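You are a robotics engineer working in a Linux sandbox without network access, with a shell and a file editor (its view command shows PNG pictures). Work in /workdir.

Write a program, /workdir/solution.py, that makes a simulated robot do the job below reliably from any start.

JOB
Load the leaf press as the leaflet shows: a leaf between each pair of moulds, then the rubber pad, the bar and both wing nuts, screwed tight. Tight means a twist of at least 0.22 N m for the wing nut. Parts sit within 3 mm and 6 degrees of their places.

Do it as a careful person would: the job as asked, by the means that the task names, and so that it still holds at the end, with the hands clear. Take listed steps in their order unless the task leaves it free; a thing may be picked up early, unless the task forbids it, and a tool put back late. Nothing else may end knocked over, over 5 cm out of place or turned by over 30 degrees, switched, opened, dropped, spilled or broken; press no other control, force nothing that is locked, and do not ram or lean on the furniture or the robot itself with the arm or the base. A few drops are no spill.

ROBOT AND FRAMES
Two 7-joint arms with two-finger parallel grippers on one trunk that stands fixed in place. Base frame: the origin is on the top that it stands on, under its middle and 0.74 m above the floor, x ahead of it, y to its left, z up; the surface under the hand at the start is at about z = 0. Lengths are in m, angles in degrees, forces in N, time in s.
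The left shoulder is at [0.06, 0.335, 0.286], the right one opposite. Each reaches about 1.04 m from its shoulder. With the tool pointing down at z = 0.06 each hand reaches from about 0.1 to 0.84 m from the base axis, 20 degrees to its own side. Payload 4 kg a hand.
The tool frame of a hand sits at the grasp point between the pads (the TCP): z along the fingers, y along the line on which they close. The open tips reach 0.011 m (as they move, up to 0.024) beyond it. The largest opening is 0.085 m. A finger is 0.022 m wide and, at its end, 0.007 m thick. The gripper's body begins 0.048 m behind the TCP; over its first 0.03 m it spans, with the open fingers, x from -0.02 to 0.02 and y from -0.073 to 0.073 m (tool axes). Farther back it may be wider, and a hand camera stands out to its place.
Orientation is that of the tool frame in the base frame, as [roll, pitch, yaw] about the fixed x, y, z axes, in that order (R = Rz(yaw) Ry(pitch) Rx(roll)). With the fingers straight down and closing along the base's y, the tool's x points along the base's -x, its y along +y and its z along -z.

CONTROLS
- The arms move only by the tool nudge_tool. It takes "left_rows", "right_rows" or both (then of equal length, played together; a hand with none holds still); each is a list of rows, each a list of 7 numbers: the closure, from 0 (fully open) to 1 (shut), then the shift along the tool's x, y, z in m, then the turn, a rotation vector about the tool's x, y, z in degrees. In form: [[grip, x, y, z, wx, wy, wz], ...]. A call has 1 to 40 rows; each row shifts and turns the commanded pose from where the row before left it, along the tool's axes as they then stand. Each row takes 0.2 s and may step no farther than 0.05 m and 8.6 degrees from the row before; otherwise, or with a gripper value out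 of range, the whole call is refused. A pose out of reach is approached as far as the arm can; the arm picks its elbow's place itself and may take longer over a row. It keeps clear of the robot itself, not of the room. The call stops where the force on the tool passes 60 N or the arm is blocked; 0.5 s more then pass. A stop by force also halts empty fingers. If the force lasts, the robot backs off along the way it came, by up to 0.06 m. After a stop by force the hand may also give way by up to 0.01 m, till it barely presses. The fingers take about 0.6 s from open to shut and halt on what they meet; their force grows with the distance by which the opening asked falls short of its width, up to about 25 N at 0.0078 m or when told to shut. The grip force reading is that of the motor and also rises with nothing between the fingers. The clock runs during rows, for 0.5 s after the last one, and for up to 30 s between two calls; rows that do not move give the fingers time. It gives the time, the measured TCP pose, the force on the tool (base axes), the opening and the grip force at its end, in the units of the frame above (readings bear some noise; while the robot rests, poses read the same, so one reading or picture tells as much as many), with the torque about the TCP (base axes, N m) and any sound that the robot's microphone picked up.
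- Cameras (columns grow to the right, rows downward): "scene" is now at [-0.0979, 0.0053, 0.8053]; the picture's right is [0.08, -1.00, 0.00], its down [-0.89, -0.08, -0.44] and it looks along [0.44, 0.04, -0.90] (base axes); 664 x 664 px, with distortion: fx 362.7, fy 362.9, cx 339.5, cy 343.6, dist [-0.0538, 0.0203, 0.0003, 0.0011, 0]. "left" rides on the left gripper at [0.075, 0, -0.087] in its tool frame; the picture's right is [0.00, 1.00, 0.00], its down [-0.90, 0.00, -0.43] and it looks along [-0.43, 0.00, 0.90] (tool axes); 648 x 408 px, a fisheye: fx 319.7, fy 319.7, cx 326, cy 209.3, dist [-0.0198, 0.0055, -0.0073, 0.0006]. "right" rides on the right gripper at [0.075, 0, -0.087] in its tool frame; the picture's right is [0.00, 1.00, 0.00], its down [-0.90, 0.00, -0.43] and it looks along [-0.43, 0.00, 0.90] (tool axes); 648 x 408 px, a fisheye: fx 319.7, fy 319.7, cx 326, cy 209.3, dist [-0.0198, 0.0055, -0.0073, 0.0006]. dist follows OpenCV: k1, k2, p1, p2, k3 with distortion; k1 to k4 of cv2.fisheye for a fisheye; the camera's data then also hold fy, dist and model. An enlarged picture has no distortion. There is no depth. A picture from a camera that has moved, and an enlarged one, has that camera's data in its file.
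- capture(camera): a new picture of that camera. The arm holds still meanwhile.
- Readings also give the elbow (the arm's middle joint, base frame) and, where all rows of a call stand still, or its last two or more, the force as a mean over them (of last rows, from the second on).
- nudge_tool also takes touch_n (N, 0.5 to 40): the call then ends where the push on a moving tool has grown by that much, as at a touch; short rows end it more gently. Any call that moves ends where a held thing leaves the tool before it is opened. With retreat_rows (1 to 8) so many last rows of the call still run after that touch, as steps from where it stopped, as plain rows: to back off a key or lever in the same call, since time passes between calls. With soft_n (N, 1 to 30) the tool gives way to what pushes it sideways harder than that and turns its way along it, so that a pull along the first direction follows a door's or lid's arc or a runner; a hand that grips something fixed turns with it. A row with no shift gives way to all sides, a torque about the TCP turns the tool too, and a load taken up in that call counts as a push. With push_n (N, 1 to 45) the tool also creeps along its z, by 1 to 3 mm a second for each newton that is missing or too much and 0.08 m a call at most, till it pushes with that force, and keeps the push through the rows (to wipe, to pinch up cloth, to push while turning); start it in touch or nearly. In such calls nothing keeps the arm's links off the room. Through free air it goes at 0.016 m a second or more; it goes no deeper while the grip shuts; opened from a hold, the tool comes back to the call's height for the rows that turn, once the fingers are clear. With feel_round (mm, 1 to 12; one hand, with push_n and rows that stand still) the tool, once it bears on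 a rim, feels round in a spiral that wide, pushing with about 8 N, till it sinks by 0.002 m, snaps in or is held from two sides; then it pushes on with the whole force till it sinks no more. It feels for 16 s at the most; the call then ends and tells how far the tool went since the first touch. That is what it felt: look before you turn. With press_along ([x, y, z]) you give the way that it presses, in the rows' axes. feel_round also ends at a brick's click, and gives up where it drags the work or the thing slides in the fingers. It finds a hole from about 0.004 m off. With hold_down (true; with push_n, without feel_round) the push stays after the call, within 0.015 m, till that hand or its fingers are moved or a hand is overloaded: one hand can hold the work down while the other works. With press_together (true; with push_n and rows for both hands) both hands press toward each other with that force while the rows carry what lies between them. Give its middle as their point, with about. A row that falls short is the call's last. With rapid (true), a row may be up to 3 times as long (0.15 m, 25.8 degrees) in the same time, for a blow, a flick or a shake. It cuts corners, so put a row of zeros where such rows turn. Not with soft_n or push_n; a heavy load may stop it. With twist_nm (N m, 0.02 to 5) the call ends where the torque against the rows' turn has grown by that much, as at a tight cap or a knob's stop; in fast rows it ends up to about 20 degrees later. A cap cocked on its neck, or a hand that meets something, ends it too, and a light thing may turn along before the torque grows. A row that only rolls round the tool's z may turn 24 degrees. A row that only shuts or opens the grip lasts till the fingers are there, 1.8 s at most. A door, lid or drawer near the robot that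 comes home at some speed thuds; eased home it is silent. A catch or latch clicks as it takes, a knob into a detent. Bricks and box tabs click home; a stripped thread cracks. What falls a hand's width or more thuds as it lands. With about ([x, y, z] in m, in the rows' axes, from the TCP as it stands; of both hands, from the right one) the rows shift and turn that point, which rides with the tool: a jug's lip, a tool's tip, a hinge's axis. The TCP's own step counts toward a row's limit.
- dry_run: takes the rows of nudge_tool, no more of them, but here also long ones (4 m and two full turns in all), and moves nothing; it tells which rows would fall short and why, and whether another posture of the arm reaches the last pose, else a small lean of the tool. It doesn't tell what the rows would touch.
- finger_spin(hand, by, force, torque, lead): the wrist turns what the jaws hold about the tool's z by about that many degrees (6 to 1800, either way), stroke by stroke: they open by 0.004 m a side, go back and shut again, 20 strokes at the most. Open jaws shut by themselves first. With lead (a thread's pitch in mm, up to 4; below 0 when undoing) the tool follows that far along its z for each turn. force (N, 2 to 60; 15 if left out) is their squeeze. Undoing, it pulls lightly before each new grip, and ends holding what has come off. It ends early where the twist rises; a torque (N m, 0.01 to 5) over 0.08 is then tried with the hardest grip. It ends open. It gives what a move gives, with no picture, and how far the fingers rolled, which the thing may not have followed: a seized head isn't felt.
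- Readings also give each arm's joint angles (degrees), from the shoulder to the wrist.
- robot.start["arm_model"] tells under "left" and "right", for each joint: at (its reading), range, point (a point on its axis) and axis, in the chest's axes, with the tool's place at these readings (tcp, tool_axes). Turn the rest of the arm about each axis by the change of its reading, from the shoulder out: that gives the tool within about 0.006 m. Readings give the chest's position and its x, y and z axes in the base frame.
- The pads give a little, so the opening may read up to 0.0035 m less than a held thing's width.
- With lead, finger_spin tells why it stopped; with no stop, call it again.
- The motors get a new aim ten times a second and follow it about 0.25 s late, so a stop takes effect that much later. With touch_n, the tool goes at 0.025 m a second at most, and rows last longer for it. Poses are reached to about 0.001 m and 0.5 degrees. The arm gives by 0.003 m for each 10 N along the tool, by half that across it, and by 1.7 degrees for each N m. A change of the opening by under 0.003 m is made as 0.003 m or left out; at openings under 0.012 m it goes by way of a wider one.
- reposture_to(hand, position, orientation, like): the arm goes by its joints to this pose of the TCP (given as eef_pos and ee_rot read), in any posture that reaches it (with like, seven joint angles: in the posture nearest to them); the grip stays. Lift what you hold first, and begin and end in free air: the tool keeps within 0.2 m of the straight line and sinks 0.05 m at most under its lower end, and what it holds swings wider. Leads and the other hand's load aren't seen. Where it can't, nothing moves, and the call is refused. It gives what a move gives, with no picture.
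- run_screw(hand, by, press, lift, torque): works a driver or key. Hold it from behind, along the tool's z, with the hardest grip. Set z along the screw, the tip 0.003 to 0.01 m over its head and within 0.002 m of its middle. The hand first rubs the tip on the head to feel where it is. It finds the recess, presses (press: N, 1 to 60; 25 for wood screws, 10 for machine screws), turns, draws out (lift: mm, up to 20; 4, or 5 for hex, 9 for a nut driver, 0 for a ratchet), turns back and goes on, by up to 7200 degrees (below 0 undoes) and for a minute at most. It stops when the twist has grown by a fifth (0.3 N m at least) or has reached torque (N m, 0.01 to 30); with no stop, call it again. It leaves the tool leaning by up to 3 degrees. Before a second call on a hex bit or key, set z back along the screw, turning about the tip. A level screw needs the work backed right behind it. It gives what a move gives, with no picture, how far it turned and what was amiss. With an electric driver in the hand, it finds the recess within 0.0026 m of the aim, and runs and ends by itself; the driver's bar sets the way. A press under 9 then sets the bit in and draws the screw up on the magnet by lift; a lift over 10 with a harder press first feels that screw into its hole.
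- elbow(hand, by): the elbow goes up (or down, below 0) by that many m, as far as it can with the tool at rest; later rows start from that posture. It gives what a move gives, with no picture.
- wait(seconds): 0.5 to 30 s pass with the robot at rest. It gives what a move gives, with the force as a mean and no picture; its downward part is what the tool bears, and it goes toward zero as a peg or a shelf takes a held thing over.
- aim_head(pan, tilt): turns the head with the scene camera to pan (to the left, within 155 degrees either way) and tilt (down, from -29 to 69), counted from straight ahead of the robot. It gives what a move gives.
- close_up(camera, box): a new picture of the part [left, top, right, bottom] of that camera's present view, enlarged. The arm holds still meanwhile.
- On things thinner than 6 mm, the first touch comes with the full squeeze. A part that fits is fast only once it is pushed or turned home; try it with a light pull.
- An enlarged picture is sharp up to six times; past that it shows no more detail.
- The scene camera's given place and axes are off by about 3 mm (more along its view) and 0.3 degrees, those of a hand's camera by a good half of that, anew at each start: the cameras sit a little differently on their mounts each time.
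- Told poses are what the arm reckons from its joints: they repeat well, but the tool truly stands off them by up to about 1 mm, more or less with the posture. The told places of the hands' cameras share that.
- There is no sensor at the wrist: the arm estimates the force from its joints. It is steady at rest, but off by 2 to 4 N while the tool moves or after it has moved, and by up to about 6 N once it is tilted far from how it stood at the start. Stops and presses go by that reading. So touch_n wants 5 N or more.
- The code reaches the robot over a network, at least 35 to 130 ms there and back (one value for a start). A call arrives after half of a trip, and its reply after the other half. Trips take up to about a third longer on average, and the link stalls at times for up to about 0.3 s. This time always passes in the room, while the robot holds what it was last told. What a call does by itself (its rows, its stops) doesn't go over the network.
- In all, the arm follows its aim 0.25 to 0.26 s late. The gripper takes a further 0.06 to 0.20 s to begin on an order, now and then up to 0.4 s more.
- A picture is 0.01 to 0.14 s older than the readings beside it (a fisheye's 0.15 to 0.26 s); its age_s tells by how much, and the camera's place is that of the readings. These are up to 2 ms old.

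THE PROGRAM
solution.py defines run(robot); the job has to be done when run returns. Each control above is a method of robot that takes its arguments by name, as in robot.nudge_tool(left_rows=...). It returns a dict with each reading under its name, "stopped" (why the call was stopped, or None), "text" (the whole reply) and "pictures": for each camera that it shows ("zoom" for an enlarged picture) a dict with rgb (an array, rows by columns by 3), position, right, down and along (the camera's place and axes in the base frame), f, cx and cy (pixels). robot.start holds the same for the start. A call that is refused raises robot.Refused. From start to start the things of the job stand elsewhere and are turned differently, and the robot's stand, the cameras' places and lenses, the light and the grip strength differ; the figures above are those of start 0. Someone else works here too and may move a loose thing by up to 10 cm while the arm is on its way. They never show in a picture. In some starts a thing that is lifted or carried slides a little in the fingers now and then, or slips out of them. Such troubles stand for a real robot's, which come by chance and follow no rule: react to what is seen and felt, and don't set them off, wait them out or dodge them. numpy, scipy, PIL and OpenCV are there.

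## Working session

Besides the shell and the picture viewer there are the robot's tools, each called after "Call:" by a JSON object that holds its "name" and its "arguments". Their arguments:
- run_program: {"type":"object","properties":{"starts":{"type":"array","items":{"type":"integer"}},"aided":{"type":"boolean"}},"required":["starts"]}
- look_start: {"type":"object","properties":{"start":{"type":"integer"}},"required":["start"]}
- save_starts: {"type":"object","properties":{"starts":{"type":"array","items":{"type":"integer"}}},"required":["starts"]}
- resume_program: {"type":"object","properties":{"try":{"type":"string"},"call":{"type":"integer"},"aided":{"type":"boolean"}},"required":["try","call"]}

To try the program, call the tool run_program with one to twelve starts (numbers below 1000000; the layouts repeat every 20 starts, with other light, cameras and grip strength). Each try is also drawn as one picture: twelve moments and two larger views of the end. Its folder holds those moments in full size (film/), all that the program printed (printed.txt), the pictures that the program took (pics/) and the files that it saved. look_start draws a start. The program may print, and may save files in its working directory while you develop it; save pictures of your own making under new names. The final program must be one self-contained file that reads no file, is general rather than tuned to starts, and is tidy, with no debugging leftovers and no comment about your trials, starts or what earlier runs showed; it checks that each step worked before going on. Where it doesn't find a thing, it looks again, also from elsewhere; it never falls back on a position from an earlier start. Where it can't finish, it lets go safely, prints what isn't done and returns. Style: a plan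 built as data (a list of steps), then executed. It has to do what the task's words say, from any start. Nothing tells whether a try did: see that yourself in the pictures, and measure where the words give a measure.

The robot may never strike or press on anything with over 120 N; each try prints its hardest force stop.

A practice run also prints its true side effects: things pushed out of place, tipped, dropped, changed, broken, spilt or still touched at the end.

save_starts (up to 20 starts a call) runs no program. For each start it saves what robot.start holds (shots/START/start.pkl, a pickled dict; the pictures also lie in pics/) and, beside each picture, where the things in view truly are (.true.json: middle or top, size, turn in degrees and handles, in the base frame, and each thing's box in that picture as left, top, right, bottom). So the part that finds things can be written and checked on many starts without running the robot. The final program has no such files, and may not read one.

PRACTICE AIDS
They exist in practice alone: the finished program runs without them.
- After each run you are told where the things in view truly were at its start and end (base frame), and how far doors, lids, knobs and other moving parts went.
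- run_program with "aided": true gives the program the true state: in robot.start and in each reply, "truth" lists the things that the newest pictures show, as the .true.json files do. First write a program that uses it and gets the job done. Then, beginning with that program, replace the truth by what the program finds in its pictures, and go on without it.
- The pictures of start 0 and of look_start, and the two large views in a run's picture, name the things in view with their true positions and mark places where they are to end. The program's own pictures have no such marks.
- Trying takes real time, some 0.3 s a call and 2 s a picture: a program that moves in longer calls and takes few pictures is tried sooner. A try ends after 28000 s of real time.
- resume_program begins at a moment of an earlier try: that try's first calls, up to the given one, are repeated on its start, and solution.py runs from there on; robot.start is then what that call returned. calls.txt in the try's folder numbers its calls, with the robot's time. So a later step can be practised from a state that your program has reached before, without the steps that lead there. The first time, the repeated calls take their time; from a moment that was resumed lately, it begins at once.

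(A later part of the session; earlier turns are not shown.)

```bash
cd /workdir && sed -n 1560,2099p solution.py
```

```text
    pushes = [((x, -away * behind), (x, away * 0.02)) for x in (0, half - 0.012, 0.012 - half)]
    pushes += [((end * (half + 0.035), 0), (end * (half - 0.04), 0)) for end in (1, -1)]
    for push, turn in itertools.product(pushes, (0, 90)):
        start, end = (ground @ pose(*spot, yaw=turn) for spot in push)
        with suppress(Trouble):
            arm = touch_down(bench, strip, [start, end], 0.0, 0.0)
            arm.move(end @ inverse(start) @ arm.tool, pace=4 * MM, touch_n=20)
            return arm.rise(0.07)


def tip_onto_wings(bench, nut):
    """Press both wings of a rocked nut down, as a grip on uneven wings would roll it over."""
    spot = beyond_wings(nut, 28 * MM)
    arm = touch_down(bench, nut, [raised(spot, 14 * MM)], 25 * MM, 8.5 * MM)
    arm.rise(0.04)
    return inspect(bench, nut)


def turned_every_way(spots, attitude, cost=0.0):
    return [(spot @ pose(yaw=yaw) @ attitude, cost) for spot in spots for yaw in range(0, 360, 30)]


def either_way(frame):
    return [(frame @ pose(yaw=flip), 0.0) for flip in (0, 180)]


def handier(bench, part, places):
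    """A transfer that lays a part down where it can be taken to one of the places with ease."""
    obstacles = bench.obstacles(but=part)
    attitude = pose(yaw=-yaw_of(part.frame)) @ pose(*-part.frame[:2, 3]) @ part.frame
    onward = [best_transfer(bench.arms, Part(part.kind, spot), places, obstacles)
              for spot, _ in turned_every_way(bench.free_spots(part, 1), attitude)]
    return choose(bench, [part], [(leg.part.frame, leg.cost) for leg in onward if leg and leg.cost < AWKWARD])


def fetch(bench, parts, places):
    """Pick up one of the parts; returns the hold and that of the places which suits the grip.

    If no grip serves well at both ends, a part is first laid down again more handily.
    """
    transfer = choose(bench, parts, places)
    if not transfer or transfer.cost > AWKWARD:
        shift = next(filter(None, (handier(bench, part, places) for part in parts)), None)
        if shift and (not transfer or shift.cost < transfer.cost):
            take(bench, shift)
            transfer = choose(bench, [inspect(bench, put_down(bench, shift.place))], places)
    if not transfer:
        raise Trouble(f"no {parts[0].kind.name} lies where it can be gripped")
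    return take(bench, transfer), transfer.place


def present(bench, place, height):
    """Bring the held part over a place and measure it there; returns the view."""
    hold = bench.hold
    bench.travel(hold.arm, raised(hold.tool_for(place), height))
    view = hold.arm.look(raised(place, 0.6 * height)[:3, 3], hold.kind.length / 2 + 0.04)
    hold.measure(view)
    view.hidden_by += hold.part.solids
    return view


def sink(arm, goal, force=10):
    """Go down toward a pose by touch."""
    arm.move(raised(goal, -3 * MM), pace=1.5 * MM, touch_n=force - 1)


def feel_in(arm, goal, force=10):
    """Feel for the way in, unless the hand is down at the pose; tells whether it gets there."""
    if height_over(arm.tool, goal) > SEATED:
        arm.press_down(force, arm.still(2), feel_round=4)
    return height_over(arm.tool, goal) < SEATED + 0.6 * MM


def clear_hands(bench):
    """Put back what is still held, or right down if it is held badly, and park both hands."""
    hold = bench.hold
    if hold and not hold.square:
        if hold.firm:
            hold.arm.move(raised(hold.arm.tool, -hold.part.floor), pace=3 * MM, touch_n=6)
        bench.lost, bench.hold = hold.part, None
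    for arm in bench.arms:
        if not bench.held_by(arm):
            arm.set_opening(min(arm.opening + 4 * MM, WIDEST))
        arm.rise(max(0.16 - arm.tool[2, 3], 0.0))
    if bench.hold:
        put_down(bench, hold.origin)
    if bench.leaflet is not None:
        for arm in bench.arms:
            bench.park(arm)


def righting(bench, mould):
    """A transfer that lays a stray mould face up, or else so that further ones can; or None."""
    kind, obstacles, spots = mould.kind, bench.obstacles(but=mould), bench.free_spots(mould)
    places = turned_every_way(spots, np.eye(4))
    for roll in (90, 165 if kind is LOWER else 180):
        if transfer := choose(bench, [mould], places):
            return transfer
        onward = [best_transfer(bench.arms, Part(kind, spot, astray=True), places, obstacles)
                  for spot, _ in turned_every_way(spots, kind.resting(roll))]
        places = [(frame, leg.cost) for leg in onward if leg for frame, _ in either_way(leg.part.frame)]
    return choose(bench, [mould], places)


def retrieve(bench):
    """Find the part that was lost. A mould that lies astray is laid on the table, face up."""
    kind = bench.lost.kind
    if abs(moved(inverse(bench.press), bench.lost.middle)[1]) < 0.19:
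        for part in bench.placed:
            part.unchecked = True
    for _ in range(5):
        bench.hunt(bench.lost)
        strays = [part for part in bench.parts(kind) if part.astray]
        if kind is NUT or not strays:
            return
        transfer = righting(bench, strays[0])
        if not transfer:
            raise Trouble(f"the stray {kind.name} lies where it cannot be gripped")
        take(bench, transfer)
        bench.lost = put_down(bench, transfer.place)
        bench.lost.astray = bench.lost.fallen
    raise Trouble(f"the {kind.name} does not stay face up")


def recover(bench):
    """After trouble: free the hands, take stock anew and fetch back what was lost."""
    clear_hands(bench)
    if bench.leaflet is not None:
        bench.survey()
        if bench.lost and bench.lost.kind in (LOWER, UPPER, NUT) and bench.missing(bench.lost.kind):
            retrieve(bench)


# ---------------------------------------------------------------- loading the press

def insert(bench, place, free, aim=lambda view: np.eye(4)):
    """Lower the held part into its place, which begins to bind `free` above it, and let go.

    `aim` corrects the place by a view of it. Returns the corrected place.
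    """
    hold, arm = bench.hold, bench.hold.arm
    for _ in range(3):
        target = aim(present(bench, place, free + 0.04)) @ place
        goal = hold.tool_for(target)
        if not arm.move(raised(goal, free + 4 * MM), pace=5 * MM, touch_n=10):
            arm.steer(raised(goal, free + 3 * MM))
            sink(arm, goal)
        if height_over(arm.tool, goal) > SEATED:  # it may have slid in the fingers
            hold.measure(arm.look(hold.part.middle, hold.kind.length / 2 + 0.04))
            goal = hold.tool_for(target)
        in_line = gap_between(arm.tool, goal) < 3 * MM and np.linalg.norm(turn_between(arm.tool, goal)) < 6
        if in_line and height_over(arm.tool, goal) < free + 2 * MM and feel_in(arm, goal):
            hold.check()
            let_go(bench)
            return target
        arm.rise(0.03)
    bench.lost = hold.part
    raise Trouble(f"the {hold.kind.name} does not go into its place")


def seated(kind, place, view):
    """The frame of a part if a view shows it sitting in its place, else None.

    A part with holes can lie that low only if it is on its pins or studs.
    """
    freedom, farthest = FREE[[0, 1, 2, 3, 5]] if kind.long else FREE, (2.6 if kind is LOWER else 6) * MM
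    frame, support = best_fit(kind.shape, around(place, 1.5 * MM, 4 * MM), [view], freedom)
    error = inverse(place) @ frame
    corner = moved(error, np.c_[rectangle(kind.length, kind.width), np.zeros(4)])[:, 2].max()
    sits = gap_between(place, frame) < farthest and abs(yaw_of(error)) < 5
    flat = -4 * MM < corner < (2.7 if kind is LOWER else 4.5) * MM
    return frame if support > 0.55 and sits and flat else None


def confirm(bench, kind, place, view):
    """Check by eye that a part sits in its place, looking again if in doubt, and record it."""
    frame = seated(kind, place, view)
    if frame is None:
        frame = seated(kind, place, bench.look_over(Part(kind, place)))
    if frame is None:
        bench.lost = Part(kind, place)
        raise Trouble(f"the {kind.name} does not sit in its place")
    return bench.record(kind, pose(*frame[:2, 3], place[2, 3], yaw_of(frame)))


def aim_at(mould):
    """A function that tells from a view how far a lower mould stands from where it is expected."""
    def aim(view):
        frame, support = fit(LOWER.shape, mould.frame, [view], FLAT, 2.5 * MM)
        return frame @ inverse(mould.frame) if support > 0.6 else np.eye(4)
    return aim


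def seat_lower_mould(bench, seat):
    hold, place = fetch(bench, bench.search(LOWER), either_way(bench.press @ pose(y=seat, z=PLATE_TOP)))
    insert(bench, place, 4 * MM)
    return confirm(bench, LOWER, place, hold.arm.look(place[:3, 3], 0.075))


def leaf_on(mould, view):
    """The frames of a mould's pocket and of the leaf that lies on the mould, or None for that."""
    pocket = raised(aim_at(mould)(view) @ mould.frame, LOWER.height - POCKET_DEPTH)
    found = [frame for _, frame in find_parts(LEAF, view, pocket, 0.035, rest=0.0)]
    frame, support = best_fit(LEAF.shape, found + around(pocket, 3 * MM), [view.greens()], FLAT)
    return pocket, frame if support > 0.55 else None


def centre_leaf(bench, mould, view):
    """See how the leaf lies on a mould and bring it into the pocket; returns its frame.

    A side that rests on the rim is swept in by its edge. Otherwise the finger tips drag the
    leaf along, aiming past the middle because the arm lags under friction.
    """
    for attempt in range(5):
        pocket, frame = leaf_on(mould, view)
        if frame is None:
            raise Trouble("the leaf is not on its mould")
        along, across = (inverse(pocket) @ frame)[:2, 3]
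        turn = wrapped(yaw_of(frame) - yaw_of(pocket), 180)
        if abs(across) > (1.9 if attempt else 1.3) * MM:
            start, end = (pocket @ pose(y=np.sign(across) * (LEAF.width / 2 + FINGER_END + off), z=POCKET_DEPTH)
                          for off in (min(abs(across), 4.2 * MM) + 0.5 * MM, -3 * MM))
            stroke(bench, mould, start, end, (0, 45, -45))
        elif abs(along) > 1.8 * MM or abs(turn) > 4:
            start = pose(*frame[:3, 3], yaw=yaw_of(pocket) + turn) @ pose(z=LEAF.height)
            stroke(bench, mould, start, pocket @ pose(-along / 2, 0, LEAF.height))
        else:
            mould.unchecked = False
            return frame
        view = bench.look_at(mould.middle, 0.18, 0.06)
    raise Trouble("the leaf does not stay in its pocket")


def lay_leaf(bench, seat):
    """The fingers reach under the leaf, so it is let go just over the mould.

    Next to a stud the hand rolls away from it, and aims uphill of the pocket.
    """
    mould = bench.placed_at(LOWER, bench.press @ pose(y=seat))
    if mould.unchecked:
        view = bench.look_at(mould.middle, 0.18, 0.06)
        if leaf_on(mould, view)[1] is not None:
            return bench.record(LEAF, centre_leaf(bench, mould, view))
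    places = [(frame @ pose(y=roll * 0.1 * MM, z=(18.5 + 0.28 * abs(roll)) * MM, roll=roll), abs(roll) / 10)
              for frame, _ in either_way(mould.frame) for roll in (0, 4, -4, 7, -7)]
    hold, place = fetch(bench, bench.search(LEAF), places)
    mould.unchecked = True
    arm, correction = hold.arm, aim_at(mould)(present(bench, place, 0.04))
    goal = hold.tool_for(correction @ place)
    arm.move(raised(goal, 0.006), pace=0.015)
    if not arm.move(goal, pace=1.5 * MM, touch_n=6):
        arm.steer(goal)
    hold.check()
    let_go(bench)
    return bench.record(LEAF, centre_leaf(bench, mould, arm.look(mould.middle, 0.06)))


def cap_with_upper_mould(bench, seat):
    mould = bench.placed_at(LOWER, bench.press @ pose(y=seat))
    if mould.unchecked:
        centre_leaf(bench, mould, bench.look_at(mould.middle, 0.18, 0.06))
    hold, place = fetch(bench, bench.search(UPPER), either_way(raised(mould.frame, LOWER.height)))
    place = insert(bench, place, 8 * MM, aim_at(mould))
    return confirm(bench, UPPER, place, hold.arm.look(place[:3, 3], 0.075))


def watch_stud(bench, helper):
    """Post the free hand beside the stud on its side; returns the stud's top as that hand sees it."""
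    stud = bench.press @ pose(y=helper.outward * STUD_Y[0], z=STUD_TOP)
    bench.travel(helper, helper.viewpoint(moved(stud, [0.1, 0, 0.17]), 0, 90 * helper.outward, 15), alone=False)
    view = helper.look(stud[:3, 3], 0.07, bench.hold.part.solids)
    seen, support = best_fit(STUD, [stud @ pose(y=y * MM) for y in (0, 1.5, -1.5)], [view], FREE[[1]])
    return seen if support > 0.55 else stud


def line_up(hold, helper, stud):
    """See how a strip sits in the fingers. Only the other hand can see where it ends."""
    hold.arm.settle()
    hold.measure(hold.arm.look())
    frame = by_holes(hold.kind, hold.part.frame, helper.look(stud[:3, 3], 0.07))
    if frame is None:
        raise Trouble(f"the hole in the {hold.kind.name} is not to be seen")
    hold.frame = inverse(hold.arm.tool) @ frame


def wiggle_on(hold, over, radius):
    """Circle the held strip on the tops of the studs; tells whether both holes have gone over them."""
    arm, start = hold.arm, hold.tool_for(over)
    arm.steer(raised(start, 4 * MM), span=STUD_Y[0])
    shares = np.linspace(0.25, 1, 24)
    spiral = np.tile(circle(radius, corners=6), (4, 1)) * shares[:, None]
    arm.move(*[pose(*shift, -6 * MM * share) @ start for shift, share in zip(spiral, shares)], pace=4 * MM, touch_n=15)
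    arm.move(raised(start, -12 * MM), pace=2 * MM, touch_n=12)
    arm.settle()
    hold.measure(arm.look())
    return moved(hold.part.frame, [[y, 0, 0] for y in STUD_Y])[:, 2].max() < STUD_TOP - 5 * MM


def thread_strip(bench, kind, height):
    """Lay the pad or the bar over both studs. If it is not on the table, it may lie on the press."""
    seat = bench.press @ pose(z=height, yaw=90)
    elusive = sum(miss.kind is kind for miss in bench.misses) > 1
    if elusive or not any(within_grasp(bench, strip) for strip in bench.parts(kind)):
        bench.hunt([*bench.parts(kind), Part(kind, seat)][0])
    strip = bench.search(kind)[0]
    if gap_between(strip.frame, seat) < 0.04 and seated(kind, seat, bench.look_over(strip)) is not None:
        bench.loose.remove(strip)
        return bench.record(kind, seat)
    if not within_grasp(bench, strip):
        dislodge(bench, strip)
        raise Trouble(f"the {kind.name} did not lie where it could be gripped")
    hold, place = fetch(bench, [strip], either_way(seat))
    arm, helper = hold.arm, bench.other(hold.arm)
    over = raised(place, STUD_TOP - height)
    bench.travel(arm, raised(hold.tool_for(over), 0.03))
    stud = watch_stud(bench, helper)
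    over = pose(*(stud @ pose(y=-helper.outward * STUD_Y[0]) - over)[:2, 3]) @ over
    for radius in np.array([2, 2.7, 3.4, 4]) * MM:
        arm.move(raised(hold.tool_for(over), 0.01), pace=5 * MM)
        line_up(hold, helper, stud)
        if wiggle_on(hold, over, radius):
            goal = raised(arm.tool, height - hold.part.frame[2, 3])
            for force in (14, 18, 24):
                sink(arm, goal, force)
                if feel_in(arm, goal, force):
                    let_go(bench)
                    return confirm(bench, kind, place, arm.look())
            hold.measure(arm.look())
    raise Trouble(f"the {kind.name} does not go down over both studs")


# ---------------------------------------------------------------- the wing nuts

def stand_up(bench, nut):
    """Set a fallen nut down upright, or so nearly that it rights itself."""
    if nut.rocked and tip_onto_wings(bench, nut).rocked:
        raise Trouble("the wing nut does not lie evenly")
    spots = bench.free_spots(nut)
    places = [place for tilt in (0, 15, 28) for place in turned_every_way(spots, NUT.resting(tilt), tilt / 20)]
    nut = inspect(bench, put_down(bench, fetch(bench, [nut], places)[1]))
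    if nut.fallen:
        raise Trouble("the wing nut does not stay standing")
    return nut


def set_nut(bench, stud):
    place = bench.press @ pose(y=stud, z=THREAD_START)
    nut = inspect(bench, min(bench.search(NUT), key=lambda part: part.fallen))
    if gap_between(nut.frame, place) < 3 * MM and not nut.fallen:
        bench.loose.remove(nut)
        return bench.record(NUT, pose(*nut.frame[:2, 3], THREAD_START, yaw_of(nut.frame)))
    if nut.fallen:
        nut = stand_up(bench, nut)
    _, place = fetch(bench, [nut], turned_every_way([place], np.eye(4)))
    return bench.record(NUT, insert(bench, place, STUD_TOP - THREAD_START))


class Winder:
    """A hand that turns a nut on its stud by half turns, taking a fresh grip for each."""
    OPEN, SHUT = 0.05, 0.005
    TIGHT = 0.5  # N m: over twice the twist asked for, as the reading is noisy
    CAUGHT = THREAD_START - 2.5 * MM  # a nut that is seen lower than this is on the thread
    PRIED = HUB_WIDTH + 3 * MM  # about that twist also forces the shut fingers this far apart

    def __init__(self, bench, stud):
        self.bench, self.idle_torques = bench, []
        self.nut = bench.placed_at(NUT, bench.press @ pose(y=stud))
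        self.axis = bench.press @ pose(y=stud, z=NUT_SEAT + 5.5 * MM + tip_reach(HUB_WIDTH)) @ DOWN
        self.arm = arm = min(bench.arms, key=lambda arm: crossing(arm, self.axis[:3, 3])
                             + strain(arm, self.at(0, arm), bench.obstacles(but=self.nut), self.OPEN))
        arm.closure = 1 - self.OPEN / WIDEST
        bench.travel(arm, raised(self.at(self.twist), 0.045))
        self.sight()
        self.axis[:2, 3] = self.nut.frame[:2, 3]
        arm.steer(raised(self.at(self.twist), 0.03))
        arm.move(self.at(self.twist), pace=0.004, touch_n=10)
        if height_over(arm.tool, self.axis) > 2.5 * MM:
            raise Trouble("the fingers met something on the way to the wing nut")

    def at(self, twist, arm=None):
        reach = (arm or self.arm).reach
        return reach.tool([*reach.stance(self.axis)[:5], twist])

    @property
    def twist(self):
        """The wrist's twist at which the fingers meet the flats of the hub."""
        return wrapped(self.arm.reach.stance(self.nut.frame @ pose(yaw=HUB_TURN) @ DOWN)[5] + 45, 180) - 45

    def sight(self):
        """See how high the nut stands on its stud and which way its wings point."""
        view, known = self.arm.look(self.nut.middle, 0.04), self.nut.frame
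        starts = [pose(*self.axis[:2, 3], height, yaw_of(known) + yaw)
                  for height in (known[2, 3], *np.linspace(NUT_SEAT, THREAD_START, 3))
                  for yaw in sorted(range(-84, 96, 12), key=abs)]
        frame, support = fit(NUT.shape, best_fit(NUT.shape, starts, [view])[0], [view], stiffness=0.002)
        if support < 0.55 or gap_between(frame, self.axis) > 3 * MM:
            self.bench.placed.remove(self.nut)
            self.bench.lost = self.nut
            raise Trouble("the wing nut is not on its stud")
        self.nut.frame = frame
        if frame[2, 3] > self.CAUGHT:
            frame[2, 3] = THREAD_START

    def grip(self):
        """Go back with open fingers and take hold of the hub; returns how far the wrist can turn."""
        arm, twist = self.arm, self.twist
        arm.set_opening(self.OPEN)
        if arm.play(arm.roll(twist - arm.reach.stance(arm.tool)[5])):
            raise Trouble("the fingers caught on the wing nut")
        arm.steer(self.at(twist))
        self.idle_torques.append(arm.reading("torque")[2])
        arm.set_opening(self.SHUT)
        if not HUB_WIDTH - 3 * MM < arm.opening < HUB_WIDTH + 9 * MM:
            raise Trouble("the fingers do not close on the nut's hub")
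        return 90 - twist

    def turn(self, angle, pace=12, **options):
        """Turn clockwise, following the thread down; tells whether the nut resists hard."""
        arm, before = self.arm, self.arm.reach.stance(self.arm.tool)[5]
        stopped = arm.play(arm.roll(angle, pace, THREAD_PITCH * angle / 360), **options)
        turned = arm.reach.stance(arm.tool)[5] - before
        height = max(self.nut.frame[2, 3] - THREAD_PITCH * turned / 360, NUT_SEAT)
        self.nut.frame = pose(*self.axis[:2, 3], height, yaw_of(arm.tool @ DOWN) - HUB_TURN)
        return bool(stopped) or self.loaded

    @property
    def loaded(self):
        twist = self.arm.reading("torque")[2] - np.median(self.idle_torques)
        return twist > self.TIGHT or self.arm.opening > self.PRIED

    def withstands(self):
        """Lean on the nut a degree or so at a time; tells whether it bears the twist at rest."""
        for _ in range(8):
            if self.loaded:
                self.arm.settle()
                if self.loaded:
                    return True
            self.turn(1.3)
        return False

    def leave(self):
        self.arm.set_opening(self.OPEN)
        self.arm.rise(0.045)
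        self.sight()


def run_nut_down(bench, stud):
    """Catch the thread and run the nut down to just over the bar, so that the bar stays level."""
    winder = Winder(bench, stud)
    while winder.nut.frame[2, 3] > NUT_SEAT + 2 * MM:
        catching = winder.nut.frame[2, 3] > THREAD_START - THREAD_PITCH
        if winder.turn(winder.grip(), twist_nm=winder.TIGHT, **({"push_n": 5} if catching else {})):
            break
    winder.leave()
    if winder.nut.frame[2, 3] > winder.CAUGHT:
        raise Trouble("the wing nut does not run on the thread")
    return winder.nut


def tighten_nut(bench, stud):
    """Turn until the nut withstands the twist, and again from a fresh grip."""
    winder, proofs = Winder(bench, stud), 0
    for _ in range(20):
        angle = winder.grip() - 20
        count = int(angle / 40) + 1
        resists = any(winder.turn(angle / count, 8, twist_nm=winder.TIGHT) for _ in range(count))
        proofs = proofs + 1 if resists and winder.withstands() else 0
        if proofs == 2:
            break
    else:
        raise Trouble("the wing nut does not come tight")
    winder.leave()
    if winder.nut.frame[2, 3] > NUT_SEAT + 3.5 * MM:
        raise Trouble("the wing nut has stuck above the bar")
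    return winder.nut


# ---------------------------------------------------------------- the plan

@dataclass(frozen=True)
class Step:
    """Its action returns the part that it has put in place, if any."""
    name: str
    action: object
    arguments: tuple = ()


SEATS = list(enumerate(SEAT_Y, 1))
STUD_SIDES = list(zip(("left", "right"), STUD_Y))
PLAN = [
    Step("look over the bench", Bench.get_ready),
    *[Step(f"seat lower mould {n}", seat_lower_mould, (y,)) for n, y in SEATS],
    *[Step(f"lay leaf {n}", lay_leaf, (y,)) for n, y in SEATS],
    *[Step(f"put on upper mould {n}", cap_with_upper_mould, (y,)) for n, y in SEATS],
    Step("put on the rubber pad", thread_strip, (PAD, PAD_SEAT)),
    Step("put on the bar", thread_strip, (BAR, BAR_SEAT)),
    *[Step(f"{verb} the {side} wing nut", action, (y,)) for side, y in STUD_SIDES
      for verb, action in (("put on", set_nut), ("run down", run_nut_down))],
    *[Step(f"tighten the {side} wing nut", tighten_nut, (y,)) for side, y in STUD_SIDES],
    Step("make sure that the left wing nut is still tight", tighten_nut, STUD_Y[:1]),
]
ATTEMPTS = 9


def pending(bench, results):
    """The steps that are not done, or whose part has since left its place."""
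    return [step for step in PLAN if step not in results or results[step] not in (None, *bench.placed)]


def execute(bench, results, failures):
    """Work through the plan, taking stock anew after any trouble."""
    attempts, troubled = Counter(), False
    while steps := pending(bench, results):
        step = steps[0]
        if attempts[step] == ATTEMPTS:
            break
        try:
            if troubled:
                recover(bench)
            else:
                results[step] = step.action(bench, *step.arguments)
            troubled = False
        except failures as trouble:
            print(f"{step.name}: {trouble}")
            attempts[step] += 1
            troubled = True


def run(robot):
    bench, results = Bench(robot), {}
    failures = (Trouble, robot.Refused, ValueError)  # a fit to a useless picture may fail numerically
    execute(bench, results, failures)
    for _ in range(3):
        try:
            clear_hands(bench)
            break
        except failures as trouble:
            print(f"clearing the hands: {trouble}")
    undone = [step.name for step in pending(bench, results)]
    print("Not done: " + "; ".join(undone) if undone else "The press is loaded and both wing nuts are tight.")
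```

```bash
cd /workdir && rm -rf /tmp/src_067 && cp -r dev/src /tmp/src_067 && cp solution.py /tmp/final_067.py && grep -n -E "open\(|pickle|note\(|#dbg|truth" solution.py; md5sum solution.py
```

```text
fecf36b8629cc995fdde0cf86ae4f402  solution.py
```

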